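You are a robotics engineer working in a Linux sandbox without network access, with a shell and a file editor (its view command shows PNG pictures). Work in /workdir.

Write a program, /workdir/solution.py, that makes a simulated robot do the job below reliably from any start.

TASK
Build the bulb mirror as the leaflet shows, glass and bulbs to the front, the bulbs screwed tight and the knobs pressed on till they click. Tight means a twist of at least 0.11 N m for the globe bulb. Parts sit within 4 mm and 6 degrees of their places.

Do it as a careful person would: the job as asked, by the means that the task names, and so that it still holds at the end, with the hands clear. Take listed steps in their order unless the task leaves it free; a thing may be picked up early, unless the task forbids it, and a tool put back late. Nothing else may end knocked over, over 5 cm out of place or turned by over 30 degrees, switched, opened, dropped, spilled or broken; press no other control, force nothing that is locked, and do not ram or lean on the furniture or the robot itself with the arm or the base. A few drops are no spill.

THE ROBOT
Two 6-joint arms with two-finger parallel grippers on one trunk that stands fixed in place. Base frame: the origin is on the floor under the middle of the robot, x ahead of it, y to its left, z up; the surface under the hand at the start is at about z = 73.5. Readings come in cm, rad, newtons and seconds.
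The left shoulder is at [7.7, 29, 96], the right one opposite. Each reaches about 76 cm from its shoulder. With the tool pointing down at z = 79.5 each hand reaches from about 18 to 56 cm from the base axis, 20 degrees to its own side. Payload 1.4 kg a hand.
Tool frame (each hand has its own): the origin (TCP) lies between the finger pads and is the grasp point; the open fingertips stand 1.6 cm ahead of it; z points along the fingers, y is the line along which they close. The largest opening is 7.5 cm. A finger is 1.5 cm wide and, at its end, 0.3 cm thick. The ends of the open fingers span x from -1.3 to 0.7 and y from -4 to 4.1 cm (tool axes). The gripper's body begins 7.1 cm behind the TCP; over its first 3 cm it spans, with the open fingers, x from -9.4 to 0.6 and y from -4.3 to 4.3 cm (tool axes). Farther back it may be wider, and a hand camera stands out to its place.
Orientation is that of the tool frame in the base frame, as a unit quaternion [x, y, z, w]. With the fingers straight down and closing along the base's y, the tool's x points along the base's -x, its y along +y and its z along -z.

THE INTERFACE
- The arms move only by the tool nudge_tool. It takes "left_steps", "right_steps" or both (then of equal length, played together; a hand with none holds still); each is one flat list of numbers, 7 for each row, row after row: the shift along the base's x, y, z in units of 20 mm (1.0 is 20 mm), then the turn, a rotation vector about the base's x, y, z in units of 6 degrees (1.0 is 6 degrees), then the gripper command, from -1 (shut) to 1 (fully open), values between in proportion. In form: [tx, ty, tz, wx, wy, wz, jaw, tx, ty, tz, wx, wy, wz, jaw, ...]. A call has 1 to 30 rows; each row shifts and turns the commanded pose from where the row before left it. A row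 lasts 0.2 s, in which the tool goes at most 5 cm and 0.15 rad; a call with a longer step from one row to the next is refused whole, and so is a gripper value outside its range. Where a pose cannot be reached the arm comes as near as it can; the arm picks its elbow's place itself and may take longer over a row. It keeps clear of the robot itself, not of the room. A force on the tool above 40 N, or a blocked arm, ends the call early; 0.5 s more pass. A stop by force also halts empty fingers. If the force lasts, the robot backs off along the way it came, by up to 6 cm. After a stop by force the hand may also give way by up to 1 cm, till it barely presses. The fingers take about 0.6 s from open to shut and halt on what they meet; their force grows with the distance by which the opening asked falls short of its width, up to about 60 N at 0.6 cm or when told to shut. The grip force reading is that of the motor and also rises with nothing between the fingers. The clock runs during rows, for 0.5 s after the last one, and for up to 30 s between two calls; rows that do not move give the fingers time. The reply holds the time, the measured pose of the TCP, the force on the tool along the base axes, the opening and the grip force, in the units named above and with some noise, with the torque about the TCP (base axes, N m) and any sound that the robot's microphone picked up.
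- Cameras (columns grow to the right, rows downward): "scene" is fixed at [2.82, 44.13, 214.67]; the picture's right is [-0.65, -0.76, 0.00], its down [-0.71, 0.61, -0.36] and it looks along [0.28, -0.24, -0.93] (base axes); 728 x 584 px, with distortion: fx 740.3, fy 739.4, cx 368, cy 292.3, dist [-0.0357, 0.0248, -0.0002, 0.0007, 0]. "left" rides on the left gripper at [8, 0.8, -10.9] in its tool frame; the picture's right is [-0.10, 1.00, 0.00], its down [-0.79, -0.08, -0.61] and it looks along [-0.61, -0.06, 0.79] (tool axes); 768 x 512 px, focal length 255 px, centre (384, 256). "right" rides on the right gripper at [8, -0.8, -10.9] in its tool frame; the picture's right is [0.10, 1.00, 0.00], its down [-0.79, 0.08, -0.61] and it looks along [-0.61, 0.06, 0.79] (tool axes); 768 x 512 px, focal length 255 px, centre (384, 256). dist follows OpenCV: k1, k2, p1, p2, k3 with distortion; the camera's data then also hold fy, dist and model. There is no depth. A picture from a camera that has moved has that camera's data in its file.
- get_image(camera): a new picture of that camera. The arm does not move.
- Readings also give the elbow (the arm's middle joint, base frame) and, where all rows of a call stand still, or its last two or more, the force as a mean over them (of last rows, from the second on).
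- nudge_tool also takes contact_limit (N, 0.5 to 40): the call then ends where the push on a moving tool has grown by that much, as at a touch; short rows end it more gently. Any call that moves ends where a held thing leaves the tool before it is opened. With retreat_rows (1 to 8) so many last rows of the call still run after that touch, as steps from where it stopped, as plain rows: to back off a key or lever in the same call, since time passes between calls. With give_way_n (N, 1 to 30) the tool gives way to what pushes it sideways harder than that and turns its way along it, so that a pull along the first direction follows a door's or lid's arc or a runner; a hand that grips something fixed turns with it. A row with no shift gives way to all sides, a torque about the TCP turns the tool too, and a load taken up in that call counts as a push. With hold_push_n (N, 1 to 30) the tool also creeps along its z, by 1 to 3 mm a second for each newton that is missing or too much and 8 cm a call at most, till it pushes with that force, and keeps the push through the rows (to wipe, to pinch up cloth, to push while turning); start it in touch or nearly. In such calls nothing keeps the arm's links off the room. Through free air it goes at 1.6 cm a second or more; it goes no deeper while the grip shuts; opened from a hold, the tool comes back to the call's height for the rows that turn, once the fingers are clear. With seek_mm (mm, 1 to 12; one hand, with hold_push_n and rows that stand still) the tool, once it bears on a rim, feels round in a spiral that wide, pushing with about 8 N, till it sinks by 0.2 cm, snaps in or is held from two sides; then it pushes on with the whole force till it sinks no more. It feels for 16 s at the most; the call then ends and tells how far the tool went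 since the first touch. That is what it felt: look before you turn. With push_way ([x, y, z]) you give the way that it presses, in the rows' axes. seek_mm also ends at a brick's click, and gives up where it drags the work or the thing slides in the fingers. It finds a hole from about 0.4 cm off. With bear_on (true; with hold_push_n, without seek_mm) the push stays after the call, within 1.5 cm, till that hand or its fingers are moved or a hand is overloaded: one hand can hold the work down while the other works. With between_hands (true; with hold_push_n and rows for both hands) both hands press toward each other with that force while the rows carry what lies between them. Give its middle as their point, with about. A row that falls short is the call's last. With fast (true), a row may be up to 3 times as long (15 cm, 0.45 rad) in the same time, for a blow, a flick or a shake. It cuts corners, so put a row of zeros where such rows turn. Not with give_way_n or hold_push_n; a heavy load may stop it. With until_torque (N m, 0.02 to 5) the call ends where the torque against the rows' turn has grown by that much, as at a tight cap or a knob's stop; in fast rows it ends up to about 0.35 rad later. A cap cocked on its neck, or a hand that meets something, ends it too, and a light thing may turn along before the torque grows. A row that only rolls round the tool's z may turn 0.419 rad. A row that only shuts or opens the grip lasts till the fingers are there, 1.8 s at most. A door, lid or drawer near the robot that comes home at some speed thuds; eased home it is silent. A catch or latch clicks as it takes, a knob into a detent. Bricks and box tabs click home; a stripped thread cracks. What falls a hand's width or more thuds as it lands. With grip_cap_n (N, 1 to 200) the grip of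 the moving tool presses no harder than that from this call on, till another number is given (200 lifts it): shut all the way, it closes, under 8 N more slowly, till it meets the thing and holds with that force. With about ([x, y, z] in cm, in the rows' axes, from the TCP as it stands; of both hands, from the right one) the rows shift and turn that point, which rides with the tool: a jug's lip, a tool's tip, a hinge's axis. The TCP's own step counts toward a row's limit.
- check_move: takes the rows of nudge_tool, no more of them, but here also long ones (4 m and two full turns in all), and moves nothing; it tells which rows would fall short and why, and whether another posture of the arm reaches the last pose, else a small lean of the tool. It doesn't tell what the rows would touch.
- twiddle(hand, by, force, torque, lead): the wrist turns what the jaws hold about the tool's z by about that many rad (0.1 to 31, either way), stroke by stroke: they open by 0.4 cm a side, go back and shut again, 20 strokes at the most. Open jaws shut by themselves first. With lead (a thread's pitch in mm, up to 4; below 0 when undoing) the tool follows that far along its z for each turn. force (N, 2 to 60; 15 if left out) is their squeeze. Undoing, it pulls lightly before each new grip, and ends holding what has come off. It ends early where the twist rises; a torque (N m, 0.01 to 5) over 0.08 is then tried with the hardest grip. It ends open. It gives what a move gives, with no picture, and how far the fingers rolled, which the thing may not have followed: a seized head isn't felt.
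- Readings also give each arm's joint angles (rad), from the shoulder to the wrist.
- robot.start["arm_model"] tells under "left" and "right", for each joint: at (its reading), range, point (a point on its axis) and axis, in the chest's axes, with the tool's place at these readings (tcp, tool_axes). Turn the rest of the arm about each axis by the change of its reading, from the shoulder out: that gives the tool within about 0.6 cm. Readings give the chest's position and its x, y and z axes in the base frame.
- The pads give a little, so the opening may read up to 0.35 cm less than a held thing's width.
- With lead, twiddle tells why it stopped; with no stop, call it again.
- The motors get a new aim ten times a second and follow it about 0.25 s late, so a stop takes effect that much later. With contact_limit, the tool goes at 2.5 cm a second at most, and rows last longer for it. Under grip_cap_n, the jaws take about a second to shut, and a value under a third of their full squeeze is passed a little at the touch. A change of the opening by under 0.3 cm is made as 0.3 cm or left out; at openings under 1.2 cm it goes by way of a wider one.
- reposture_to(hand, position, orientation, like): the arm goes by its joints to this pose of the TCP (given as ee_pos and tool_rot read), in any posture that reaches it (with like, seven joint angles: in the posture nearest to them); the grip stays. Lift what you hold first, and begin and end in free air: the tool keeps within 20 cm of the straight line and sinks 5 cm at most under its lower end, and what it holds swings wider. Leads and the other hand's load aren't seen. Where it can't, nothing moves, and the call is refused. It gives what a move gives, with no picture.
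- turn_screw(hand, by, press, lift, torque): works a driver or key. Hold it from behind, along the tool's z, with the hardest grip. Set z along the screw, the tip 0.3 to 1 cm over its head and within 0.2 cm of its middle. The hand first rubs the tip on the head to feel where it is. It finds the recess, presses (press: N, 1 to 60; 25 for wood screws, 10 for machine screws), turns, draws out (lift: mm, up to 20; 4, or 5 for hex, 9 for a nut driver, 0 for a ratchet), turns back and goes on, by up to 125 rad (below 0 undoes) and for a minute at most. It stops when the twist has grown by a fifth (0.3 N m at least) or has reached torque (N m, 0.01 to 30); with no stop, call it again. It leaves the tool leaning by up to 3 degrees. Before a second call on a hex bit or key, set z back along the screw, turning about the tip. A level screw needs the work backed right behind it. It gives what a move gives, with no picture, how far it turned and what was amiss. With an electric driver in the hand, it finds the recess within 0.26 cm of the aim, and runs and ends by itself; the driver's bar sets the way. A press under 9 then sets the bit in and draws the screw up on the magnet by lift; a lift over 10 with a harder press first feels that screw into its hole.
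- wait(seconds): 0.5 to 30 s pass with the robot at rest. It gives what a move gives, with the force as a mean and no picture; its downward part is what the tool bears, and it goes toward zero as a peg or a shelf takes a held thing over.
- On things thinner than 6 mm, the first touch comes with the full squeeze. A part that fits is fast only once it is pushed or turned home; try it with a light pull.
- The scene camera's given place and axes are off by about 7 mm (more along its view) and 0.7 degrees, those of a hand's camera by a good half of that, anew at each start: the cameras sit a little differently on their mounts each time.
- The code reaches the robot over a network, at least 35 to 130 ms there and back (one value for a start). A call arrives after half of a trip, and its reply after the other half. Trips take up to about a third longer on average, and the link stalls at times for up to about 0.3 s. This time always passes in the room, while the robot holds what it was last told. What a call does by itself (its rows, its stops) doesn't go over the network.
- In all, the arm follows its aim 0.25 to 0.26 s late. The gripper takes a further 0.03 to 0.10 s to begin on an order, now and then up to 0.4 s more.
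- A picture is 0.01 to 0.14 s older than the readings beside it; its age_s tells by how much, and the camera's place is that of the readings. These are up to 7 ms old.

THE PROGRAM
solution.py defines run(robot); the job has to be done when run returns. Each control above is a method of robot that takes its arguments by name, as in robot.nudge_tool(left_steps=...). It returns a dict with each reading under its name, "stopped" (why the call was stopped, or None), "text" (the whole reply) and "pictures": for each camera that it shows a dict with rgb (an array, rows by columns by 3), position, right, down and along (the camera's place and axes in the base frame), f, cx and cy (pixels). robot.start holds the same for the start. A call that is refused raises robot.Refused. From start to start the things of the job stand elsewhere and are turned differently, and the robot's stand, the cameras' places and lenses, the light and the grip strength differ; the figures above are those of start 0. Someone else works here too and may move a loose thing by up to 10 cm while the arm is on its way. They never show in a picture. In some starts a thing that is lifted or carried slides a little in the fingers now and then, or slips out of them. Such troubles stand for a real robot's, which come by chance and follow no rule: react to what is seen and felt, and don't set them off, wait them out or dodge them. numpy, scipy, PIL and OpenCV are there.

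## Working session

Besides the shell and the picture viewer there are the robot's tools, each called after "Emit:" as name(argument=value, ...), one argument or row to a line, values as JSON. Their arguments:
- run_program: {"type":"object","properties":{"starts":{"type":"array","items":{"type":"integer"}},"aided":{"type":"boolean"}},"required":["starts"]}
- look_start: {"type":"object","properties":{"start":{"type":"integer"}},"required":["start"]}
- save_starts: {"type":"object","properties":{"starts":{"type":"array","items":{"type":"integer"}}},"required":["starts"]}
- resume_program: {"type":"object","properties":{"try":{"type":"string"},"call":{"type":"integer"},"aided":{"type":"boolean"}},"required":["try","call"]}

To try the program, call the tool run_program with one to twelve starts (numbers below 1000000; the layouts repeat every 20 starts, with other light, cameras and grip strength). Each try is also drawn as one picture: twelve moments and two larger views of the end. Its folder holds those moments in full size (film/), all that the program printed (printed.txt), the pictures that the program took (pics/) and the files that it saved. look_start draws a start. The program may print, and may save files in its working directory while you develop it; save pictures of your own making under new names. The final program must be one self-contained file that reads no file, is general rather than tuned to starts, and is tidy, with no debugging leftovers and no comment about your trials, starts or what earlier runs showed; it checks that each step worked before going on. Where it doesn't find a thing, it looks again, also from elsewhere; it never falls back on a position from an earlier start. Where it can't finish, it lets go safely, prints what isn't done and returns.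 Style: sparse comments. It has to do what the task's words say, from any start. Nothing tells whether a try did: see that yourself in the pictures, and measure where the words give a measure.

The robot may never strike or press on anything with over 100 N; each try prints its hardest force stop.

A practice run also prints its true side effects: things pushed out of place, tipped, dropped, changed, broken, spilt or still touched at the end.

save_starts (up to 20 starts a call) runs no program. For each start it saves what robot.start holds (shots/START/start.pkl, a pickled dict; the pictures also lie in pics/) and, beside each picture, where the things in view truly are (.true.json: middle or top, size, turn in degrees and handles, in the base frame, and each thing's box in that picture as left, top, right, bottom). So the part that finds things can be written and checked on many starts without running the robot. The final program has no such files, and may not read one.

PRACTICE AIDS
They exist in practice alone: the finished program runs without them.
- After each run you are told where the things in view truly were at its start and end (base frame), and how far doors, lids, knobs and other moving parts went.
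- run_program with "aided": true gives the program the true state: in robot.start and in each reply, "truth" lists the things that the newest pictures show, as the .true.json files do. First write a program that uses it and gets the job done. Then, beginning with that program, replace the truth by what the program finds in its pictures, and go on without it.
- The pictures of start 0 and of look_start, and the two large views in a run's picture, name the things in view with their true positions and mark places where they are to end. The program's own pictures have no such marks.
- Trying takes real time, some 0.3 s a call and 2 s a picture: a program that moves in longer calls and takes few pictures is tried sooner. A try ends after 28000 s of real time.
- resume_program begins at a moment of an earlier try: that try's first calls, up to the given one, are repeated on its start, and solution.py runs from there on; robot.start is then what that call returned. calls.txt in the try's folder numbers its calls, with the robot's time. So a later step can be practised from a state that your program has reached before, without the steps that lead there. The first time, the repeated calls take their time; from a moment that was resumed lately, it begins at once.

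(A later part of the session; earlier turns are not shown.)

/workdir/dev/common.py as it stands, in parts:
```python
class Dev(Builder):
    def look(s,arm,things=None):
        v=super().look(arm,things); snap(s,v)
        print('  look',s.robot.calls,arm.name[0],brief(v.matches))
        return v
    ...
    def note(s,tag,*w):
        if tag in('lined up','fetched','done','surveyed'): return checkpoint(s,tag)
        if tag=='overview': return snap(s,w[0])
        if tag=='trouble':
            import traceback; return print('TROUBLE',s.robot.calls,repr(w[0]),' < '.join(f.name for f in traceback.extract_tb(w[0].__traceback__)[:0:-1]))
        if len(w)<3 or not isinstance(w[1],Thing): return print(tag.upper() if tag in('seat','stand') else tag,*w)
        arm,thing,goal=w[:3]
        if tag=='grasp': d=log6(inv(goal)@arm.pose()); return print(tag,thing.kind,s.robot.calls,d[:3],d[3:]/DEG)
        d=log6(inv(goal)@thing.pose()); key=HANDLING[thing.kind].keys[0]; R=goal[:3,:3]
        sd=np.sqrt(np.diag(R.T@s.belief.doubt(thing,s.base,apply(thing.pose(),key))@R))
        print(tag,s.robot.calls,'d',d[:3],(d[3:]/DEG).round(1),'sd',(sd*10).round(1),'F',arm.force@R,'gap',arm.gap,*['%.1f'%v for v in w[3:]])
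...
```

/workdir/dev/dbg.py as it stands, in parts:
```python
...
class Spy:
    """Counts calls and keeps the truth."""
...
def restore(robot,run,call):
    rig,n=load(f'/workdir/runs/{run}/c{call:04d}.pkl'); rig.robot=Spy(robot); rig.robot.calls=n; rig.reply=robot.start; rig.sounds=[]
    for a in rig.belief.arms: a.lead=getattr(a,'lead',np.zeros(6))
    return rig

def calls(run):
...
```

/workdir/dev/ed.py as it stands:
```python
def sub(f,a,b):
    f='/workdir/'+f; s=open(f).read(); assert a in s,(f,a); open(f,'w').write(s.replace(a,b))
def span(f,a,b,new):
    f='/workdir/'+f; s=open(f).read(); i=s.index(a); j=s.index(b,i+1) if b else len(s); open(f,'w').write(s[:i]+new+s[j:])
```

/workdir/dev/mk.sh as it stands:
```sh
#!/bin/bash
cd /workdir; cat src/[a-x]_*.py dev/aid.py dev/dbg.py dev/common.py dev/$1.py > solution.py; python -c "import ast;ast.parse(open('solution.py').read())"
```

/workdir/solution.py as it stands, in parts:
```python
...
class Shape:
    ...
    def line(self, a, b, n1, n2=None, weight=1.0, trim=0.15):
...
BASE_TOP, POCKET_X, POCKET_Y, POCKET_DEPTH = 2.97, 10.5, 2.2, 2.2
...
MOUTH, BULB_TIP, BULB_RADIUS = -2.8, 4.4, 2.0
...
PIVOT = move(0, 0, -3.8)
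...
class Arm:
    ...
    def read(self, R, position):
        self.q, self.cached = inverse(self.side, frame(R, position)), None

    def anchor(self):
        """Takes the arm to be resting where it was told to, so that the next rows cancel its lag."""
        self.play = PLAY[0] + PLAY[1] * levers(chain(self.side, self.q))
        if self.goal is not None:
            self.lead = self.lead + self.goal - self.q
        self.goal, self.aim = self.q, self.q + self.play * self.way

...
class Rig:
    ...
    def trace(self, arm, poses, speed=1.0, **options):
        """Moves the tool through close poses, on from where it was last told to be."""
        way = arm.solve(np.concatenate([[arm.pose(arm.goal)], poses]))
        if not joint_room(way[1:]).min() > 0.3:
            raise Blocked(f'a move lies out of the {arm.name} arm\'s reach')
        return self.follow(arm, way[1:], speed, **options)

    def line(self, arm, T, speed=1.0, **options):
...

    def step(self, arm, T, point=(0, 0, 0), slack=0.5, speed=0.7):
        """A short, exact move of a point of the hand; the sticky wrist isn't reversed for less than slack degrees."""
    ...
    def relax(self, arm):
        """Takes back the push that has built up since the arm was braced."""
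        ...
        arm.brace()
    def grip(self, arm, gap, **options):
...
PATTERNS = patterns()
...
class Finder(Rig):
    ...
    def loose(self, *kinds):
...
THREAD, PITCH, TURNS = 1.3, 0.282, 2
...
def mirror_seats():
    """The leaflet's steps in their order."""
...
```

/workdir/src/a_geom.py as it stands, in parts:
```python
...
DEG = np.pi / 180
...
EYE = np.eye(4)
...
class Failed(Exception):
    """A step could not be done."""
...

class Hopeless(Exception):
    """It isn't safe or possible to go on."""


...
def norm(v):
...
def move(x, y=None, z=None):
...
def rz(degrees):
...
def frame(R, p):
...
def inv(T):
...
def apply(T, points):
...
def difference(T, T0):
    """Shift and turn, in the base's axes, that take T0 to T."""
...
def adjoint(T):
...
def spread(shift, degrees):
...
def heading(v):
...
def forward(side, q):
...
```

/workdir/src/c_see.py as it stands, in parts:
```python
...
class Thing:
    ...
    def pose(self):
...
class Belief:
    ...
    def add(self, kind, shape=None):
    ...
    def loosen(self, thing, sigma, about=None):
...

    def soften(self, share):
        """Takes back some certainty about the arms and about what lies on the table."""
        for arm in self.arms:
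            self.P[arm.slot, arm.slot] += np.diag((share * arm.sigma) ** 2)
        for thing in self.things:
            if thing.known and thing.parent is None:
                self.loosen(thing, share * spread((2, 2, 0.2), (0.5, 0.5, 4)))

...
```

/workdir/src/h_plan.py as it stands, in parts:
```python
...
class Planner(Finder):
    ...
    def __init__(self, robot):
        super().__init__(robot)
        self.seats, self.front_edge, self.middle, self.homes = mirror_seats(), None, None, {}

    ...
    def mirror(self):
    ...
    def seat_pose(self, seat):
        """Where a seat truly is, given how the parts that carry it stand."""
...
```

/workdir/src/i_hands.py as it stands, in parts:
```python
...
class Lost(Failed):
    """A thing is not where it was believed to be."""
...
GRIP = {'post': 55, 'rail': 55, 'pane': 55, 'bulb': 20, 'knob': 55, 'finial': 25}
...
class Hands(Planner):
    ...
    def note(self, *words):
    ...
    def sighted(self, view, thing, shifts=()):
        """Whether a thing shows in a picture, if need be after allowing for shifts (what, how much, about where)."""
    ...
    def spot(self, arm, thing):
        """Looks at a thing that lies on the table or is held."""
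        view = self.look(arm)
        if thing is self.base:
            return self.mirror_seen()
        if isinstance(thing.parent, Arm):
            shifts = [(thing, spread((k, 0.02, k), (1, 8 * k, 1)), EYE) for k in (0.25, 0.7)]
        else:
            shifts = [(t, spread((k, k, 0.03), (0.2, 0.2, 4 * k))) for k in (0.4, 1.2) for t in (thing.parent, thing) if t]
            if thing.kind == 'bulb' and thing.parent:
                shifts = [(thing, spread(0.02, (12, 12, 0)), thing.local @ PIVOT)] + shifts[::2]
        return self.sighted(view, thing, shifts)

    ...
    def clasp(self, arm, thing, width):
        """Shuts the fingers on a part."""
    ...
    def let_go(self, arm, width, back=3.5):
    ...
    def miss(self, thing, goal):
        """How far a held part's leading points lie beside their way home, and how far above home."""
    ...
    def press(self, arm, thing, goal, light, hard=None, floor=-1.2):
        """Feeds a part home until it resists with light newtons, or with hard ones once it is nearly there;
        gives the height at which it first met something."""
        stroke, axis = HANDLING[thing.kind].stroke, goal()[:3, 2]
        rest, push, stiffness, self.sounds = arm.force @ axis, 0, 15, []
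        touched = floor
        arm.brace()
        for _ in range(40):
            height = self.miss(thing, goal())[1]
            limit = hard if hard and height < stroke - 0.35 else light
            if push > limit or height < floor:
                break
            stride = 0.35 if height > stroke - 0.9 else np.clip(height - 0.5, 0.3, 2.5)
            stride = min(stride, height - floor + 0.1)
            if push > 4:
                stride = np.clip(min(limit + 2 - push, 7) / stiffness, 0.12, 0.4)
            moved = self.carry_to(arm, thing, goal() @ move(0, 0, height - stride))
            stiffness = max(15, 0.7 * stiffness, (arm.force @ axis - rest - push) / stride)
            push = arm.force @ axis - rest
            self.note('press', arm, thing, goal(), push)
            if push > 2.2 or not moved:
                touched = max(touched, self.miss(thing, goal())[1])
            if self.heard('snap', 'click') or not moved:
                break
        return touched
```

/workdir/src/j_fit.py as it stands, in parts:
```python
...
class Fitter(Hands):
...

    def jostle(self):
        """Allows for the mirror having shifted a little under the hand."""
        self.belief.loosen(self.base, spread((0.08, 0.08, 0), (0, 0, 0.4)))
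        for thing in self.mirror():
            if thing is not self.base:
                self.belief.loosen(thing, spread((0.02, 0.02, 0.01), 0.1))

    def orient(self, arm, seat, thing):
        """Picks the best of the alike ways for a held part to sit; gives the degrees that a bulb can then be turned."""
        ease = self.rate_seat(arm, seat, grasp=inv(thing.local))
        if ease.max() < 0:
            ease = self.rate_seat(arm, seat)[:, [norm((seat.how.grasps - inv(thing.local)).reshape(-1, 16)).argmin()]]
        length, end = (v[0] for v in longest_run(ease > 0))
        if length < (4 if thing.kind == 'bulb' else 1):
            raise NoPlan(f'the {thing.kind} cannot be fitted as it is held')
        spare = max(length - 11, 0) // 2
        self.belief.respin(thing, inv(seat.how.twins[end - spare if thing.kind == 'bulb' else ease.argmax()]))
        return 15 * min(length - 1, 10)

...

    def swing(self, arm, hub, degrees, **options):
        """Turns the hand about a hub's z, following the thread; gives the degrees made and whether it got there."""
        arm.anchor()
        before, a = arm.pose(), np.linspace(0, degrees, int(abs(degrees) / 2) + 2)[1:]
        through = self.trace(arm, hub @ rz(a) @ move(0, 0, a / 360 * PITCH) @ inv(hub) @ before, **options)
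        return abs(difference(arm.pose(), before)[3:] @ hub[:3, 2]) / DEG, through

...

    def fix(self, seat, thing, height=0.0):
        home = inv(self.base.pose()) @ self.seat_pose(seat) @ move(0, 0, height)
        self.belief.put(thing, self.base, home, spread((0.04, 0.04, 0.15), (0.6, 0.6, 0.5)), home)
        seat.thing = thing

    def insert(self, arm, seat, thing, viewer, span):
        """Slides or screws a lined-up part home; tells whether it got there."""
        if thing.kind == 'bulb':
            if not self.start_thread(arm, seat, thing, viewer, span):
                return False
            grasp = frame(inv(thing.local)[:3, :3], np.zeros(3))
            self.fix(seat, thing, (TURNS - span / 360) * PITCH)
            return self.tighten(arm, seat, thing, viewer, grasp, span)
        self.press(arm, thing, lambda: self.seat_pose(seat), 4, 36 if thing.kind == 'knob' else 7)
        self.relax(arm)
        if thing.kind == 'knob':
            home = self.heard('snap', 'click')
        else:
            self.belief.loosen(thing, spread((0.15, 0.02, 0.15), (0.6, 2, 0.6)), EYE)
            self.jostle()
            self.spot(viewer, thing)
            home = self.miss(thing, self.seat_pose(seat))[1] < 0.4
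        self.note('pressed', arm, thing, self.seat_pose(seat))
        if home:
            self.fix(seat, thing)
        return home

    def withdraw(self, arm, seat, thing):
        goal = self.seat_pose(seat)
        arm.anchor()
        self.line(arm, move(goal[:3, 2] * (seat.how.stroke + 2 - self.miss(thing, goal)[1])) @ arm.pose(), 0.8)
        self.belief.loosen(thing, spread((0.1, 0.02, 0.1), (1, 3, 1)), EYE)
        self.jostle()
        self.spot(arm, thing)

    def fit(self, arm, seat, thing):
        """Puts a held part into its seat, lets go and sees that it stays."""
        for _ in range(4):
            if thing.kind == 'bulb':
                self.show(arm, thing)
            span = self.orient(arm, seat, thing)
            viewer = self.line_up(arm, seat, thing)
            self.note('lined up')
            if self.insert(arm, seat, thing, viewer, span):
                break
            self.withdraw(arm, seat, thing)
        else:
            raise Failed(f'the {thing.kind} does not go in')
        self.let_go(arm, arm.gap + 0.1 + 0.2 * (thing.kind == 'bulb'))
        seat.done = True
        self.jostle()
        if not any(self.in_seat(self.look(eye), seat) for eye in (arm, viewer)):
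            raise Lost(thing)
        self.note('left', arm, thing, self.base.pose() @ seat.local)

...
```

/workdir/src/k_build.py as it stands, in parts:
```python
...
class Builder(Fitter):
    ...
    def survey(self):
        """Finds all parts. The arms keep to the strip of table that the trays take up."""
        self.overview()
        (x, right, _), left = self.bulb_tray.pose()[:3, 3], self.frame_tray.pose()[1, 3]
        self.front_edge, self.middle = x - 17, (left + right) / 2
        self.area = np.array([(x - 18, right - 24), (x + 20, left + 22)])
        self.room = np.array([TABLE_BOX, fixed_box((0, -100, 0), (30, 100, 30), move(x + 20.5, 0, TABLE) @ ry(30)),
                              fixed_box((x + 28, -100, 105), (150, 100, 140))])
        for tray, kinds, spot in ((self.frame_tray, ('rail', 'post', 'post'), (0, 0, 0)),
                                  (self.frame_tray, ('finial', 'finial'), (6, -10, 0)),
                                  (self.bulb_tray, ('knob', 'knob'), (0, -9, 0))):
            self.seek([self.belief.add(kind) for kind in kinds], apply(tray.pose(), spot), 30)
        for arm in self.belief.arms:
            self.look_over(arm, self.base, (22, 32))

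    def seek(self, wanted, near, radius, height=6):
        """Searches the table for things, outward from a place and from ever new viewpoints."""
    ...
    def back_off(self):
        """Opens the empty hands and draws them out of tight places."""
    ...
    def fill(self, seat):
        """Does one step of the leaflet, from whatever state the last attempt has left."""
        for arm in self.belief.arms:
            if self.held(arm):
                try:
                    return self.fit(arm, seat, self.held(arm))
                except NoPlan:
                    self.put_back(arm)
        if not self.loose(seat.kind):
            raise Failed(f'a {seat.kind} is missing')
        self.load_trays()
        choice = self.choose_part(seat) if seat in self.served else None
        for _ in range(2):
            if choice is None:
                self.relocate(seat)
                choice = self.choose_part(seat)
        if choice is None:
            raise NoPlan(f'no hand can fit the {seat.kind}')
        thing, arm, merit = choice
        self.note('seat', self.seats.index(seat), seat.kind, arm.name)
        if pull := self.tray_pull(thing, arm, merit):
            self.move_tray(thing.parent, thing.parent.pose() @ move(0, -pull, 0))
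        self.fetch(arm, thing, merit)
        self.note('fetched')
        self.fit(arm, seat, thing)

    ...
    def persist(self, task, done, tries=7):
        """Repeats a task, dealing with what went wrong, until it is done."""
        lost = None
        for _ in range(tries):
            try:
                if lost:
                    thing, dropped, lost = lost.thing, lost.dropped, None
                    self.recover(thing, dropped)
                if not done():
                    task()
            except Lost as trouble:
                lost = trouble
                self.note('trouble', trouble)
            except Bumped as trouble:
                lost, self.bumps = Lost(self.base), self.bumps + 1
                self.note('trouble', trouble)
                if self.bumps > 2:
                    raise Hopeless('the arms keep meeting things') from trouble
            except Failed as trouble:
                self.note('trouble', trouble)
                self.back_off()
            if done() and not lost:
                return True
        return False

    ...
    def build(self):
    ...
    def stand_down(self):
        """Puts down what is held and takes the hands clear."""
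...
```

View /workdir/runs/025_start5/film.png

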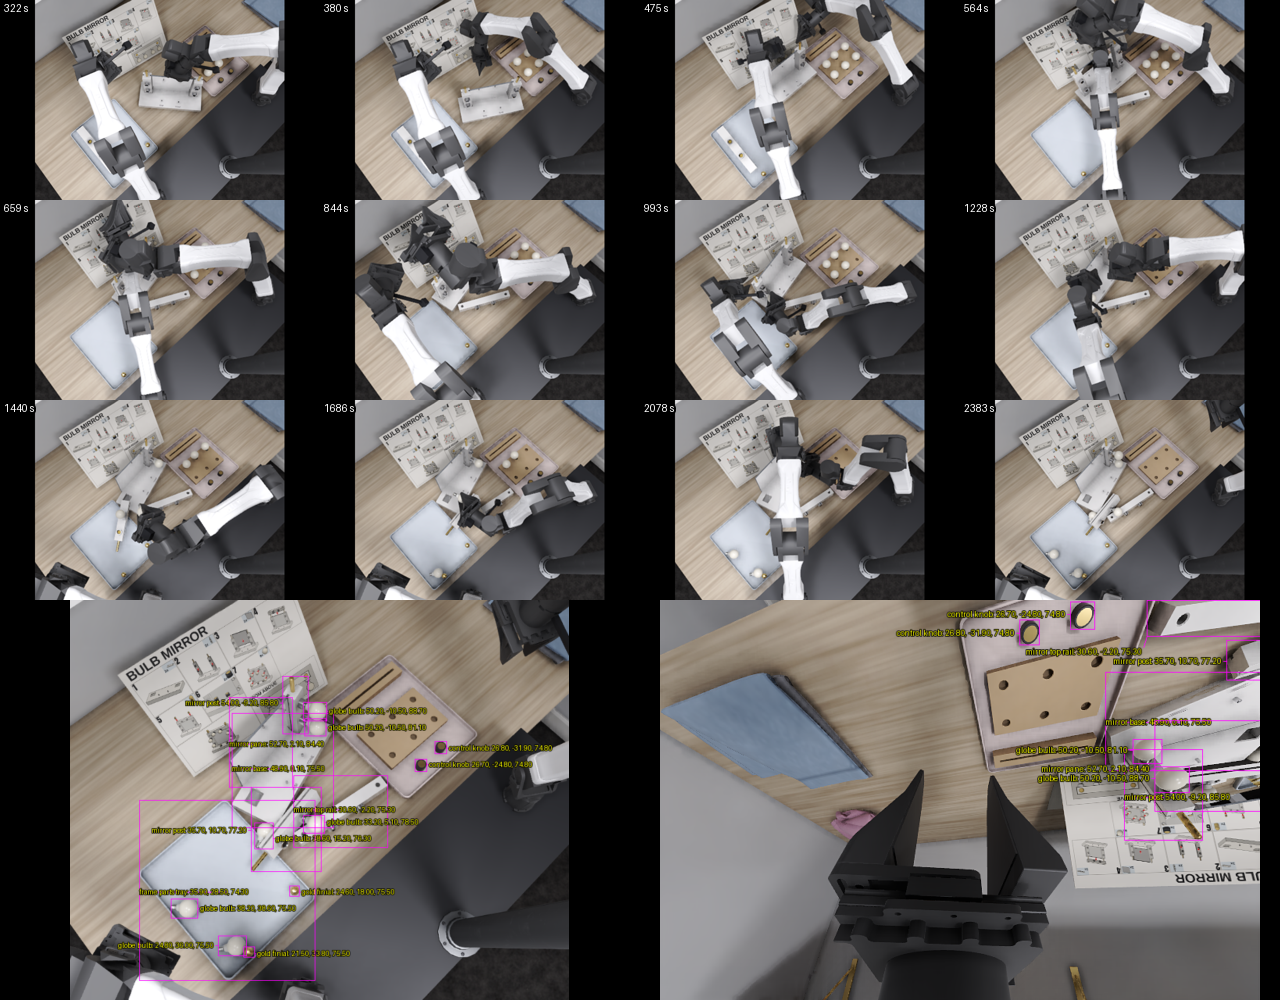

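```bash
cd /workdir; for d in runs/020* runs/021* runs/015* runs/025*; do f=$(ls -tr $d/p0*.pkl | head -1); l=$(ls -tr $d/p0*.pkl | tail -1); echo $d $(date -r $f +%T) $(date -r $l +%T) $(wc -l < $d/calls.txt) $(tail -1 $d/printed.txt | cut -c1-80); done; du -sh runs; df -h /workdir | tail -1; grep -E "^(cap|press|first|started|released|near|seen|stroke|TROUBLE|SEAT|left|   !)" runs/025*/printed.txt | sed -n '12,130p' | cut -c1-140
```

```text
runs/020_start20 24
runs/020_start21 24
runs/020_start22 24
runs/020_start23 24
runs/020_start24 24
runs/020_start25 24
runs/020_start26 24
runs/020_start27 24
runs/020_start28 24
runs/020_start29 24
runs/021_start3 15:44:15 15:46:46 68 missing ['fingers', 'finial', 'knob']
runs/021_start5 15:44:15 15:45:54 48 missing ['fingers']
runs/021_start7 15:44:14 15:45:10 26 missing ['fingers']
runs/015_start14 12:23:15 12:36:50 419 checkpoint seat 7 419 t 655.6
runs/015_start9 12:23:14 12:27:47 202
runs/025_start5 19:00:50 19:25:10 1253 DONE ['bulb', 'bulb', 'bulb'] 2383.2 2195
935M	runs
/dev/vda        252G  2.7G   79G   4% /
SEAT 8 bulb right
cap 0.46 0.4 [ 20.65   2.13 -53.4 ]
cap 0.51 0.2 [ 20.57   2.1  -53.44]
seen 550 d [0.06 0.05 2.68] [ 0.3 -0.6  0.6] sd [1.3 1.  0.9] F [-0.35 -1.   -1.12] gap 3.87
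near 554 d [-0.03  0.05  1.6 ] [-0.5  0.7  0.6] sd [0.5 0.6 0.3] F [0.78 1.2  1.01] gap 3.87
press 555 d [-0.03  0.02  1.24] [-0.3  0.5  0.5] sd [0.5 0.6 0.3] F [1.44 0.9  0.87] gap 3.87 -0.1
press 556 d [0.11 0.11 0.91] [-0.8  0.2  1.2] sd [0.6 0.6 0.4] F [1.12 0.1  0.89] gap 3.87 -0.1
press 557 d [-0.02 -0.05  0.61] [-0.1 -0.1  0.4] sd [0.6 0.7 0.4] F [1.21 2.5  3.49] gap 3.87 2.5
press 558 d [0.   0.02 0.49] [-0.1 -0.2  0.4] sd [0.6 0.7 0.4] F [1.01 1.3  6.01] gap 3.87 5.0
first 559 d [-0.04  0.    0.33] [  -0.6   -0.9 -135.3] sd [1.  1.3 0.7] F [-1.04  0.4   0.88] gap 3.87 135.7
started 561 d [0.27 0.   0.21] [  -9.1    3.7 -121.1] sd [1.1 2.9 0.5] F [0.94 1.79 2.09] gap 3.87
released 564 d [ 0.   -0.    0.52] [ 0.2 -0.1 -0.1] sd [0.7 0.7 0.9] F [1.18 1.19 1.11] gap 4.97 0.0
stroke 0 135 270 True [1.71 0.69 1.03] 3.85
released 572 d [-0.11  0.07  0.38] [-1.1 -1.6 -0.1] sd [0.7 0.7 0.5] F [0.89 1.79 1.04] gap 5.06 1.3
stroke 1 135 404 True [-0.86  0.81 -1.13] 3.74
stroke 2 134 538 True [-1.27  0.52 -2.87] 3.85
stroke 3 134 672 True [-0.11  0.71 -1.26] 3.74
   !591 stopped in row 10 (right hand): the torque grew by the amount asked; the commanded pose is 
stroke 4 49 722 False [1.16 0.29 1.61] 3.85
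   !596 stopped in row 5 (right hand): the torque grew by the amount asked; the commanded pose is  
stroke 5 3 724 False [ 1.6   1.2  -0.64] 3.74
left 600 d [-0.08  0.08 -0.15] [-1.3 -1.   0.2] sd [0.8 0.7 0.5] F [-0.88 -1.81 -1.02] gap 4.93
SEAT 9 bulb right
cap 0.37 0.3 [ 31.39   0.15 -47.93]
cap 0.3 0.2 [ 30.33   0.4  -48.61]
cap 0.52 0.2 [ 30.12   0.34 -48.74]
cap 0.59 0.9 [ 31.43   1.85 -47.87]
cap 0.75 0.3 [ 29.9   -0.93 -48.87]
cap 0.58 0.2 [ 29.61   0.33 -49.05]
seen 631 d [-0.05 -0.17  2.59] [0.2 0.1 0. ] sd [0.9 0.6 0.7] F [0.15 1.8  0.65] gap 3.74
near 634 d [-0.04  0.12  1.63] [-0.   0.1 -0.1] sd [0.9 0.5 0.6] F [0.2  1.5  0.46] gap 3.74
press 635 d [-0.03  0.14  1.23] [ 0.1 -0.2 -0.1] sd [0.9 0.6 0.7] F [0.36 0.9  0.19] gap 3.74 -0.3
press 636 d [ 0.04 -0.03  0.94] [ 0.1 -0.4 -0.2] sd [0.9 0.6 0.7] F [0.1  1.3  1.26] gap 3.74 0.8
press 637 d [ 0.05 -0.11  0.71] [-0.2 -0.2  0.6] sd [1.  0.6 0.7] F [-1.3   2.71  3.59] gap 3.74 3.1
first 638 d [ 0.1  -0.    0.44] [  -0.     0.1 -119.7] sd [1.  1.2 0.9] F [-0.29  0.8  -0.07] gap 3.74 120.3
started 640 d [0.1  0.01 0.35] [   0.4   -0.  -119.9] sd [3.  3.1 1. ] F [-0.51  1.5  -0.44] gap 3.74
released 642 d [-0.02 -0.    0.4 ] [ 0.  -0.4 -0. ] sd [0.7 0.7 0.9] F [0.07 1.   0.12] gap 5.04 0.2
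stroke 0 120 240 True [2.37 3.61 3.77] 3.74
released 649 d [0.01 0.02 0.34] [-0.2  0.1 -0. ] sd [0.7 0.7 0.6] F [-0.58  0.4   1.5 ] gap 5.04 0.2
stroke 1 120 360 True [0.18 3.11 3.02] 3.76
stroke 2 120 480 True [1.07 3.51 3.14] 3.76
stroke 3 120 600 True [0.64 2.91 2.  ] 3.74
stroke 4 120 719 True [1.66 3.32 6.58] 3.74
   !672 stopped in row 4 (right hand): the torque grew by the amount asked; the commanded pose is  
stroke 5 8 728 False [0.08 1.9  1.35] 3.78
   !677 stopped in row 4 (right hand): the torque grew by the amount asked; the commanded pose is  
stroke 6 3 730 False [1.77 1.4  0.33] 3.74
left 681 d [-0.01  0.03 -0.05] [-0.4 -0.   0.1] sd [0.8 0.7 0.6] F [ 0.53 -0.5  -0.9 ] gap 4.95
SEAT 10 bulb right
cap 0.58 0.5 [  1.45   0.75 -57.27]
cap 0.7 0.3 [  7.51   0.72 -56.8 ]
cap 0.55 0.3 [  7.26   0.61 -56.83]
seen 704 d [-0.06 -0.06  2.48] [0.1 0.3 0.5] sd [0.3 0.5 0.5] F [0.92 0.8  0.44] gap 3.76
near 708 d [ 0.08 -0.12  1.63] [-0.3 -0.3 -0.1] sd [0.4 0.5 0.5] F [ 0.19 -0.5   0.46] gap 3.76
near 709 d [-0.07  0.06  1.51] [-0.4  0.3 -0.2] sd [0.5 0.5 0.5] F [-1.43  0.2  -0.05] gap 3.76
press 710 d [ 0.01 -0.01  1.18] [-0.2 -0.1 -0.1] sd [0.5 0.6 0.5] F [ 1.58 -0.01  1.11] gap 3.76 1.2
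press 711 d [0.02 0.03 0.85] [-0.1  0.   0.3] sd [0.6 0.6 0.5] F [ 1.63 -0.01  2.16] gap 3.76 2.2
press 712 d [-0.    0.08  0.56] [-0.1  0.   0.3] sd [0.6 0.6 0.5] F [1.12 1.69 2.55] gap 3.76 2.6
press 713 d [-0.05 -0.01  0.26] [ 0.1 -0.1  0.4] sd [0.6 0.7 0.5] F [2.21 2.28 4.37] gap 3.76 4.4
cap 0.53 0.3 [  6.     5.49 -56.72]
cap 0.64 0.5 [  5.3    1.51 -57.03]
cap 0.48 0.1 [  5.17   1.87 -57.03]
seen 730 d [-0.18  0.03  2.67] [ 0.4 -0.8 -0.5] sd [0.3 0.6 0.3] F [0.64 0.3  1.19] gap 3.72
near 734 d [0.   0.05 1.52] [-0.   0.2  0.3] sd [0.4 0.5 0.3] F [-0.29 -1.6   0.34] gap 3.72
press 735 d [-0.06  0.23  1.18] [ 0.3 -0.1 -0.3] sd [0.4 0.5 0.3] F [1.29 0.69 1.45] gap 3.72 1.1
press 736 d [ 0.04 -0.03  0.87] [-0.1  0.  -0.3] sd [0.5 0.6 0.3] F [0.95 1.29 1.58] gap 3.72 1.2
press 737 d [0.   0.04 0.52] [-0.   0.2 -0.4] sd [0.5 0.6 0.3] F [1.32 0.49 1.77] gap 3.74 1.4
press 738 d [0.03 0.01 0.32] [ 0.  -0.  -0.5] sd [0.5 0.7 0.3] F [1.22 1.98 5.14] gap 3.72 4.8
first 740 d [0.08 0.06 0.05] [  -0.2   -0.7 -150.7] sd [0.9 1.2 0.6] F [-0.13  1.59  3.06] gap 3.74 150.2
started 742 d [0.11 0.03 0.18] [  -0.1    1.3 -150.7] sd [0.5 3.  0.5] F [-0.62 -1.89 -2.11] gap 3.72
released 745 d [ 0.02 -0.39  0.9 ] [5.2 1.  0. ] sd [0.3 0.7 0.5] F [-0.64 -1.1  -0.77] gap 5.02 3.9
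cap 0.54 0.5 [ -4.73  -5.96 -56.79]
cap 0.53 0.2 [ -6.56  -0.6  -56.92]
cap 0.52 0.1 [ -6.46  -0.77 -56.92]
seen 762 d [-0.63  1.74  0.27] [ 3.5 -5.6 -2.2] sd [1.2 0.7 0.9] F [-2.97 11.38  7.57] gap 3.74
   !763  right hand out of reach, approached as far as the arm can: row 6 (row 6: the arm would meet the robot's body; short by 0.3 cm and 0
near 766 d [-0.57  1.18  1.45] [ 2.6  0.7 -1.2] sd [1.1 0.8 0.6] F [-2.78 11.9   3.06] gap 3.74
near 767 d [-0.1   1.04  1.35] [ 1.9  0.5 -0.6] sd [1.1 0.8 0.6] F [-2.34 15.29  5.68] gap 3.74
   !768  right hand out of reach, approached as far as the arm can: row 3 (row 3: the arm would meet the robot's body; short by 0.3 cm and 0
near 768 d [0.04 0.98 1.24] [ 1.9  0.2 -0.6] sd [1.1 0.9 0.6] F [-3.36 19.08  7.66] gap 3.74
   !769  right hand out of reach, approached as far as the arm can: row 2 (row 2: the arm would meet the robot's body; short by 0.3 cm and 0
near 769 d [0.01 0.95 1.25] [ 1.8  0.1 -0.5] sd [1.1 0.9 0.6] F [-2.98 17.59  5.13] gap 3.74
press 770 d [-0.34  0.77  0.84] [ 1.7  0.1 -0.5] sd [1.2 0.9 0.6] F [-2.94 20.08  8.56] gap 3.74 3.4
   !772  right hand out of reach, approached as far as the arm can: row 2 (row 2: the arm would meet the robot's body; short by 0.4 cm and 0
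cap 0.54 1.4 [-10.    -9.58 -55.6 ]
cap 0.72 1.5 [ -6.41  -3.81 -56.81]
cap 0.25 0.1 [ -6.6   -3.78 -56.79]
cap 0.41 0.7 [-14.93 -12.92 -53.79]
cap 0.15 0.1 [-14.28 -13.64 -53.78]
cap 0.07 0.6 [-14.5  -13.56 -53.75]
cap 0.72 0.8 [-16.23   0.66 -54.95]
cap 0.6 0.5 [-23.34   4.85 -52.1 ]
cap 0.55 1.0 [-25.25   5.01 -51.19]
TROUBLE 804 NoPlan('the bulb cannot be fitted as it is held') orient < fit < fill < <lambda>
cap 0.56 1.5 [-28.7    3.39 -49.47]
cap 0.56 0.2 [-29.02   3.32 -49.29]
cap 0.37 0.3 [-28.46   3.82 -49.58]
cap 0.7 0.3 [-27.76   2.44 -50.06]
cap 0.79 0.2 [-28.81   4.07 -49.36]
cap 0.71 0.2 [-28.87   4.11 -49.32]
SEAT 10 bulb right
cap 0.69 0.3 [ 12.     2.92 -55.95]
cap 0.56 0.2 [ 14.67   1.36 -55.37]
cap 0.47 0.2 [ 15.03   1.33 -55.27]
seen 853 d [0.05 0.1  2.55] [ 0.3  0.5 -0.2] sd [0.4 0.6 0.4] F [-0.08 -0.2   0.5 ] gap 3.78
near 857 d [0.   0.06 1.7 ] [-0.3 -0.1 -0.4] sd [0.4 1.  0.4] F [0.62 1.19 1.51] gap 3.74
press 858 d [ 0.05 -0.06  1.31] [ 0.1  0.  -0.2] sd [0.5 1.  0.4] F [0.17 0.79 1.56] gap 3.74 0.0
press 859 d [ 0.   -0.02  0.91] [ 0.4 -0.1 -0.1] sd [0.5 1.  0.4] F [1.23 1.09 1.31] gap 3.74 -0.2
press 860 d [-0.06  0.01  0.62] [-0.1  0.1  0.4] sd [0.6 1.  0.4] F [0.78 0.19 1.35] gap 3.74 -0.2
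press 861 d [-0.04  0.04  0.37] [0.  0.1 0.2] sd [0.6 1.1 0.4] F [1.14 0.9  0.1 ] gap 3.74 -1.4
press 862 d [ 0.03 -0.   -0.02] [ 0.  -0.   0.1] sd [0.6 1.1 0.5] F [0.4  1.09 1.54] gap 3.74 0.0
first 863 d [ 0.17 -0.26 -0.13] [  -0.7   -0.9 -134.4] sd [1.2 1.2 0.7] F [0.18 0.7  0.39] gap 3.74 134.5
started 865 d [ 0.16 -0.27 -0.02] [  -0.9   -0.6 -134.5] sd [3.2 3.2 1.2] F [-0.11  0.4  -0.57] gap 3.74
released 868 d [-0.   -0.    0.46] [ 0. -0.  0.] sd [0.8 0.8 1.5] F [-0.78  0.6  -0.49] gap 5.04 0.0
TROUBLE 873 Lost('the bulb is not where it was') clasp < tighten < insert < fit < fill < <lambda>
TROUBLE 904 Failed('the bulb cannot be found') recover
SEAT 10 bulb right
cap 0.58 0.4 [ 10.62  -2.41 -56.25]
cap 0.67 0.4 [  9.03  -2.61 -56.52]ls: cannot access 'runs/020_start20/p0*.pkl': No such file or directory
ls: cannot access 'runs/020_start20/p0*.pkl': No such file or directory
date: +%T: No such file or directory
date: +%T: No such file or directory
ls: cannot access 'runs/020_start21/p0*.pkl': No such file or directory
ls: cannot access 'runs/020_start21/p0*.pkl': No such file or directory
date: +%T: No such file or directory
date: +%T: No such file or directory
ls: cannot access 'runs/020_start22/p0*.pkl': No such file or directory
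ls: cannot access 'runs/020_start22/p0*.pkl': No such file or directory
date: +%T: No such file or directory
date: +%T: No such file or directory
ls: cannot access 'runs/020_start23/p0*.pkl': No such file or directory
ls: cannot access 'runs/020_start23/p0*.pkl': No such file or directory
date: +%T: No such file or directory
date: +%T: No such file or directory
ls: cannot access 'runs/020_start24/p0*.pkl': No such file or directory
ls: cannot access 'runs/020_start24/p0*.pkl': No such file or directory
date: +%T: No such file or directory
date: +%T: No such file or directory
ls: cannot access 'runs/020_start25/p0*.pkl': No such file or directory
ls: cannot access 'runs/020_start25/p0*.pkl': No such file or directory
date: +%T: No such file or directory
date: +%T: No such file or directory
ls: cannot access 'runs/020_start26/p0*.pkl': No such file or directory
ls: cannot access 'runs/020_start26/p0*.pkl': No such file or directory
date: +%T: No such file or directory
date: +%T: No such file or directory
ls: cannot access 'runs/020_start27/p0*.pkl': No such file or directory
ls: cannot access 'runs/020_start27/p0*.pkl': No such file or directory
date: +%T: No such file or directory
date: +%T: No such file or directory
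ls: cannot access 'runs/020_start28/p0*.pkl': No such file or directory
ls: cannot access 'runs/020_start28/p0*.pkl': No such file or directory
date: +%T: No such file or directory
date: +%T: No such file or directory
ls: cannot access 'runs/020_start29/p0*.pkl': No such file or directory
ls: cannot access 'runs/020_start29/p0*.pkl': No such file or directory
date: +%T: No such file or directory
date: +%T: No such file or directory
```

```bash
cd /workdir; cat > dev/t.py <<'E'
exec(open('/workdir/dev/ed.py').read())
sub('src/c_see.py','''    def soften(self, share):
''','''    def loosen_together(self, things, sigma, about):
        """Allows for things with one parent having moved as one."""
        A = np.zeros((len(self.P), 6))
        for thing in things:
            A[thing.slot] = adjoint(inv(thing.local) @ about) * sigma
        self.P += A @ A.T

    def soften(self, share):
''')
span('src/j_fit.py',"    def jostle(self):","    def orient(",'''    def jostle(self, tipped=0.0):
        """Allows for the mirror having shifted a little under the hand, or tipped by some degrees."""
        parts, lean = [t for t in self.mirror() if t is not self.base], spread(0, (tipped, 0, 0))
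        self.belief.loosen(self.base, spread((0.08, 0.08, 0), (0, 0, 0.4)))
        self.belief.loosen(self.base, lean, self.base.local @ move(0, 6, 0))
        self.belief.loosen_together([t for t in parts if t.kind != 'knob'], lean, move(0, POCKET_Y, 2))
        for thing in parts:
            self.belief.loosen(thing, spread((0.02, 0.02, 0.01), 0.1))

''')
span('src/j_fit.py',"    def swing(self","    def fix(self",'''    def swing(self, arm, hub, degrees, feed=0.0, **options):
        """Turns the hand about a hub's z, following the thread; gives the degrees made and whether it got there."""
        arm.anchor()
        before, a = arm.pose(), np.linspace(0, degrees, int(abs(degrees) / 2) + 2)[1:]
        advance = move(0, 0, a / 360 * PITCH - feed * np.minimum(abs(a) / 15, 1))
        through = self.trace(arm, hub @ rz(a) @ advance @ inv(hub) @ before, **options)
        return abs(difference(arm.pose(), before)[3:] @ hub[:3, 2]) / DEG, through

    def hub(self, seat, bulb):
        return frame(self.seat_pose(seat)[:3, :3], bulb.pose()[:3, 3])

    def start_thread(self, arm, seat, bulb, viewer, span):
        """Feeds a bulb up to the thread and gives it a first stroke; tells whether that went as it should."""
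        start = TURNS * PITCH
        felt = self.press(arm, bulb, lambda: self.seat_pose(seat), 2.8, floor=start - 0.5)
        if any(height > start + 0.22 and push > 6.2 - 4 * height for height, push in felt):
            self.relax(arm)
            return False
        hub = self.hub(seat, bulb)
        angle, _ = self.swing(arm, hub, -span, speed=2.5, until_torque=0.3)
        self.note('first', arm, bulb, self.seat_pose(seat), angle)
        if angle > 40:
            arm.anchor()
            self.line(arm, move(hub[:3, 2] * np.clip(arm.force @ hub[:3, 2] / 12, 0, 0.35)) @ arm.pose())
            self.belief.loosen(bulb, spread((0.08, 0.02, 0.08), (2.5, 2.5, 0)), bulb.local)
            self.jostle(0.6)
            for eye in dict.fromkeys((arm, viewer)):
                self.look(eye)
            self.note('started', arm, bulb, self.seat_pose(seat))
            aside, height = self.miss(bulb, self.seat_pose(seat))
            if aside < 0.6 and height < start + 0.25:
                return True
        self.swing(arm, hub, angle + 10, speed=2.5)
        return False

    def has_caught(self, arm, seat, bulb, viewer):
        """Whether a bulb that has just been let go stays straight."""
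        self.jostle(0.4)
        self.belief.loosen(bulb, spread((0, 0, 0.15), (5, 5, 0)), bulb.local @ PIVOT)
        seen = [self.sighted(self.look(eye), bulb) for eye in dict.fromkeys((arm, viewer))]
        sag = norm(apply(inv(self.seat_pose(seat)), bulb.pose()[:3, 3])[:2])
        self.note('released', arm, bulb, self.seat_pose(seat), sag * 10)
        return any(seen) and sag < 0.3

    def screw_in(self, arm, seat, bulb, viewer, span):
        """Turns a bulb in until the twist has stopped strokes running; gives False, holding it, if it never caught."""
        if not self.start_thread(arm, seat, bulb, viewer, span):
            return False
        grasp, turned, stops = frame(inv(bulb.local)[:3, :3], np.zeros(3)), span, 0
        self.fix(seat, bulb, (TURNS - span / 360) * PITCH)
        self.grip(arm, 2 * BULB_RADIUS + 1.0)
        if not self.has_caught(arm, seat, bulb, viewer):
            self.step(arm, frame(arm.pose()[:3, :3], bulb.pose()[:3, 3]))
            self.clasp(arm, bulb, 2 * BULB_RADIUS)
            self.swing(arm, self.hub(seat, bulb), span + 10, speed=2.5)
            seat.thing = None
            return False
        for stroke in range(26):
            hub = self.hub(seat, bulb)
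            now = heading((inv(hub) @ arm.pose() @ inv(grasp))[:3, 0])
            arm.anchor()
            self.trace(arm, hub @ rz(np.linspace(now, 0, int(abs(now) / 2) + 3)[1:]) @ grasp, 3.6)
            if stroke < 2 or norm(arm.force) > 4:
                self.sighted(self.look(arm), bulb, [(bulb, spread(0.15, 0.2))])
            hub = self.hub(seat, bulb)
            if norm(difference(hub @ grasp, arm.pose())[:3]) > 0.17:
                self.step(arm, hub @ grasp)
            squeeze = GRIP['bulb'] + (12 if turned > 270 * TURNS else 0)
            if abs(self.grip(arm, 0, grip_cap_n=squeeze) - 2 * BULB_RADIUS) > 0.6:
                self.let_go(arm, 2 * BULB_RADIUS)
                raise Lost(bulb)
            feed = 0.2 * (stroke == 0 or turned > 420 * TURNS)
            angle, through = self.swing(arm, hub, -span, feed, speed=1.5 if stops else 3.2, until_torque=0.2 + 0.04 * stops)
            self.note('stroke', stroke, round(angle), round(turned + angle), through, arm.force @ hub[:3, :3], arm.gap)
            advance = min(angle, max(360 * TURNS - turned, 0)) / 360 * PITCH
            bulb.local, turned = bulb.local @ move(0, 0, -advance), turned + angle
            stops = 0 if through else stops + 1 if angle < 45 else 1
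            if stops >= (2 if turned > 320 * TURNS else 4):
                return True
            self.grip(arm, 2 * BULB_RADIUS + 1.0)
        self.flaws.append('a bulb does not get tight')
        return True

''')
span('src/j_fit.py',"            if not self.start_thread(arm, seat, thing, viewer, span):","        self.press(arm, thing, lambda","            return self.screw_in(arm, seat, thing, viewer, span)\n")
sub('src/j_fit.py',"""        seat.done = True
        self.jostle()
""","""        seat.done = True
        self.jostle(0.4 * (thing.kind == 'bulb'))
""")
sub('src/j_fit.py',"""        self.belief.loosen(thing, spread((0.1, 0.02, 0.1), (1, 3, 1)), EYE)
        self.jostle()
""","""        self.belief.loosen(thing, spread((0.1, 0.02, 0.1), (1, 3, 1)), EYE)
        self.jostle(0.5 * (thing.kind == 'bulb'))
""")
sub('src/h_plan.py',"self.seats, self.front_edge, self.middle, self.homes = mirror_seats(), None, None, {}","self.seats, self.front_edge, self.middle, self.homes, self.flaws = mirror_seats(), None, None, {}, []")
sub('src/i_hands.py',"""        rest, push, stiffness, self.sounds = arm.force @ axis, 0, 15, []
        touched = floor
""","""        rest, push, stiffness, felt, self.sounds = arm.force @ axis, 0, 15, [], []
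""")
sub('src/i_hands.py',"""            if push > 2.2 or not moved:
                touched = max(touched, self.miss(thing, goal())[1])
""","""            felt.append((self.miss(thing, goal())[1], push))
""")
sub('src/i_hands.py',"        return touched\n","        return felt\n")
sub('src/i_hands.py','gives the height at which it first met something."""','gives the heights and pushes on the way."""')
span('src/i_hands.py',"            shifts = [(t, spread((k, k, 0.03)","        return self.sighted(view, thing, shifts)","""            movers = [t for t in (thing.parent, thing) if t and not self.sighted(view, t)]
            shifts = [(t, spread((k, k, 0.03), (0.2, 0.2, 4 * k))) for k in (0.4, 1.2) for t in movers]
            if thing.kind == 'bulb' and thing.parent:
                shifts = [(thing, spread((0.05, 0.05, 0.1), (12, 12, 0)), thing.local @ PIVOT)] + shifts
""")
sub('src/k_build.py',"""        if not self.loose(seat.kind):
            raise Failed(f'a {seat.kind} is missing')
""","""        if not self.loose(seat.kind):
            thing = next((t for t in self.belief.things if t.kind == seat.kind and not t.known), None)
            if thing is None or thing.kind not in PATTERNS or not self.seek([thing], thing.origin[:3, 3], 14):
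                raise Missing(f'a {seat.kind} is missing')
""")
sub('src/k_build.py',"""            self.seek([self.belief.add(kind) for kind in kinds], apply(tray.pose(), spot), 30)
""","""            wanted = [self.belief.add(kind) for kind in kinds]
            for thing in wanted:
                thing.origin = tray.pose() @ move(spot)
            self.seek(wanted, wanted[0].origin[:3, 3], 30)
""")
sub('src/k_build.py',"""            except Failed as trouble:
                self.note('trouble', trouble)
                self.back_off()
""","""            except Missing as trouble:
                self.note('trouble', trouble)
                return False
            except Failed as trouble:
                self.note('trouble', trouble)
                self.back_off()
""")
sub('src/a_geom.py','''class Hopeless(''','''class Missing(Failed):
    """A part cannot be found anywhere."""


class Hopeless(''')
sub('dev/common.py',"            import traceback; return print(","            s.troubles=getattr(s,'troubles',0)+1\n            if s.troubles>getattr(s,'most',9): raise Hopeless('dev: too many troubles')\n            import traceback; return print(")
sub('dev/dbg.py',"    for a in rig.belief.arms: a.lead=getattr(a,'lead',np.zeros(6))\n","    for a in rig.belief.arms:\n        off=norm(forward(a.side,a.q)[:3,3]-robot.start[a.name+'_ee_pos']); print('resume off',off); assert off<0.4\n")
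E
python dev/t.py; cat > dev/xf.py <<'E'
LIMIT=2700
@guarded
def run(robot):
    s=Dev(Spy(robot)); s.build(); s.stand_down(); print('DONE',[x.kind for x in s.seats if not x.done],s.flaws,s.reply['time_s'],round(time.time()-s.robot.t0))
E
sh dev/mk.sh xf; python -m pyflakes solution.py 2>&1 | head; python -c "
import ast;ast.parse(open('solution.py').read())"; cat dev/smoke.sh dev/mock.py | head -60; cat dev/lay.py | head -30
```

```text
python3.13: No module named pyflakes
#!/bin/bash
mkdir -p /tmp/m$1; cd /tmp/m$1; OMP_NUM_THREADS=1 timeout ${2:-250} python -c "
exec(open('/workdir/solution.py').read()); exec(open('/workdir/dev/mock.py').read()); blind(Dev); m=Mock($1); t=time.time(); run(m); print('sim',m.t,'real',time.time()-t)" 2>&1 | grep -v "^near\|^seen\|^press\|^left\|^grasp\|^checkpoint"
class Mock:
    """Kinematic stand-in for smoke tests."""
    Refused=type('Refused',(Exception,),{})
    def __init__(s,i):
        s.start=pickle.load(open(f'/workdir/shots/{i}/start.pkl','rb')); s.r=dict(s.start); s.t=0
        s.T={n:forward(sd,np.delete(s.start[n+'_joint angles'],2)) for n,sd in(('left',1),('right',-1))}
    def nudge_tool(s,**k):
        for n,sd in(('left',1),('right',-1)):
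            for row in np.reshape(k.get(n+'_steps',[]),(-1,7)):
                assert norm(row[:3])<=2.5 and norm(row[3:6])*6*DEG<=0.15,row
                s.T[n]=frame(exp6(np.r_[0,0,0,row[3:6]*6*DEG])[:3,:3]@s.T[n][:3,:3],s.T[n][:3,3]+2*row[:3]); s.t+=.2; s.r[n+'_finger_gap']=(row[6]+1)*3.75
            s.r[n+'_ee_pos']=s.T[n][:3,3].copy(); s.r[n+'_joint angles']=np.insert(inverse(sd,s.T[n]),2,0)
        s.t+=.5; s.r.update(stopped=None,text='',time_s=s.t); return dict(s.r)
    def get_image(s,camera):
        sd=1 if camera=='left' else -1; C=s.T[camera]@nominal_mount(sd)
        return {'pictures':{camera:dict(rgb=np.zeros((512,768,3),np.uint8),position=C[:3,3],right=C[:3,0],down=C[:3,1],along=C[:3,2])}}
def blind(D):
    D.sighted=lambda s,*a: True
    D.look=lambda s,arm,things=None: s.picture(arm)
    D.look_at_fingers=lambda s,v: True
    grip=D.grip
    def g(s,arm,gap,**k):
        was=arm.gap; grip(s,arm,gap,**k)
        if gap==0:
            h=s.held(arm); t=h or min((t for t in s.belief.things if t.known and 'tray' not in t.kind and t.kind!='base' and t.parent is not s.base),key=lambda t:norm(t.pose()@np.r_[centre_of(t)*(1.9 if t.kind=='pane' else 1),1]-arm.pose()[:,3]))
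            w=was if h else was-(1.2 if sys._getframe(1).f_code.co_name=='drag' else SPARE[t.kind]); grip(s,arm,w)
    D.grip=g
    def press(s,arm,thing,goal,light,hard=None):
        s.line(arm,goal()@inv(thing.local)); return True
    D.press=press
class Fake:
    def __init__(s,i): s.start=pickle.load(open(f'/workdir/shots/{i}/start.pkl','rb'))
def room_of(x0): return np.array([TABLE_BOX,fixed_box((0,-100,0),(30,100,30),move(x0+20.5,0,TABLE)@ry(30)),fixed_box((x0+28,-100,105),(150,100,140))])
def layout(i,cls=None):
    rig=(cls or Planner)(Fake(i)); T={}
    for f in sorted(glob.glob(f'/workdir/shots/{i}/pics/*.true.json')):
        for t in json.load(open(f))['things']: T[(t['name'],tuple(t['centre']))]=t
    b=rig.belief; P={}
    for t in T.values():
        k,M=from_truth(t)
        if k in SHAPES and 'tray' not in k: th=rig.base if k=='base' else b.add(k); b.put(th,None,M,np.zeros(6)); P.setdefault(k,[]).append(th)
    th=rig.bulb_tray; b.put(th,None,P['pane'][0].pose()@inv(PANE_SLOT),np.zeros(6)); P['bulb tray']=[th]
    for t in P['pane']+P['bulb']: b.put(t,th,inv(th.pose())@t.pose(),np.zeros(6))
    r=P['rail'][0].pose(); M=move(r[0,3],r[1,3],TABLE)@rz(heading(r[:3,0])-90)@move(7.6,-2.2,0)
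    th=rig.frame_tray; b.put(th,None,M,np.zeros(6)); P['frame tray']=[th]
    x0=P['bulb tray'][0].pose()[0,3]; rig.room=room_of(x0); rig.front_edge=x0-17
    rig.middle=(P['bulb tray'][0].pose()[1,3]+M[1,3])/2
    return rig,P
```

```bash
cd /workdir; cat > dev/names.py <<'E'
import symtable,builtins,sys,ast
src=open(sys.argv[1] if len(sys.argv)>1 else '/workdir/solution.py').read(); top=symtable.symtable(src,'s','exec')
G={s.get_name() for s in top.get_symbols() if s.is_assigned() or s.is_imported() or s.is_namespace()}|set(dir(builtins))
def walk(t):
    for s in t.get_symbols():
        if s.is_referenced() and s.is_global() and s.get_name() not in G: print('undefined',s.get_name(),'in',t.get_name())
    for c in t.get_children(): walk(c)
walk(top)
T=ast.parse(src); defs={n.name for n in ast.walk(T) if isinstance(n,ast.FunctionDef)}|{n.attr for n in ast.walk(T) if isinstance(n,ast.Attribute) and isinstance(n.ctx,ast.Store)}
for n in ast.walk(T):
    if isinstance(n,ast.Attribute) and isinstance(n.value,ast.Name) and n.value.id in('self','belief','arm','rig') and n.attr not in defs: print('no attr',n.attr,n.lineno)
E
python dev/names.py
```

```text
(no output)
```

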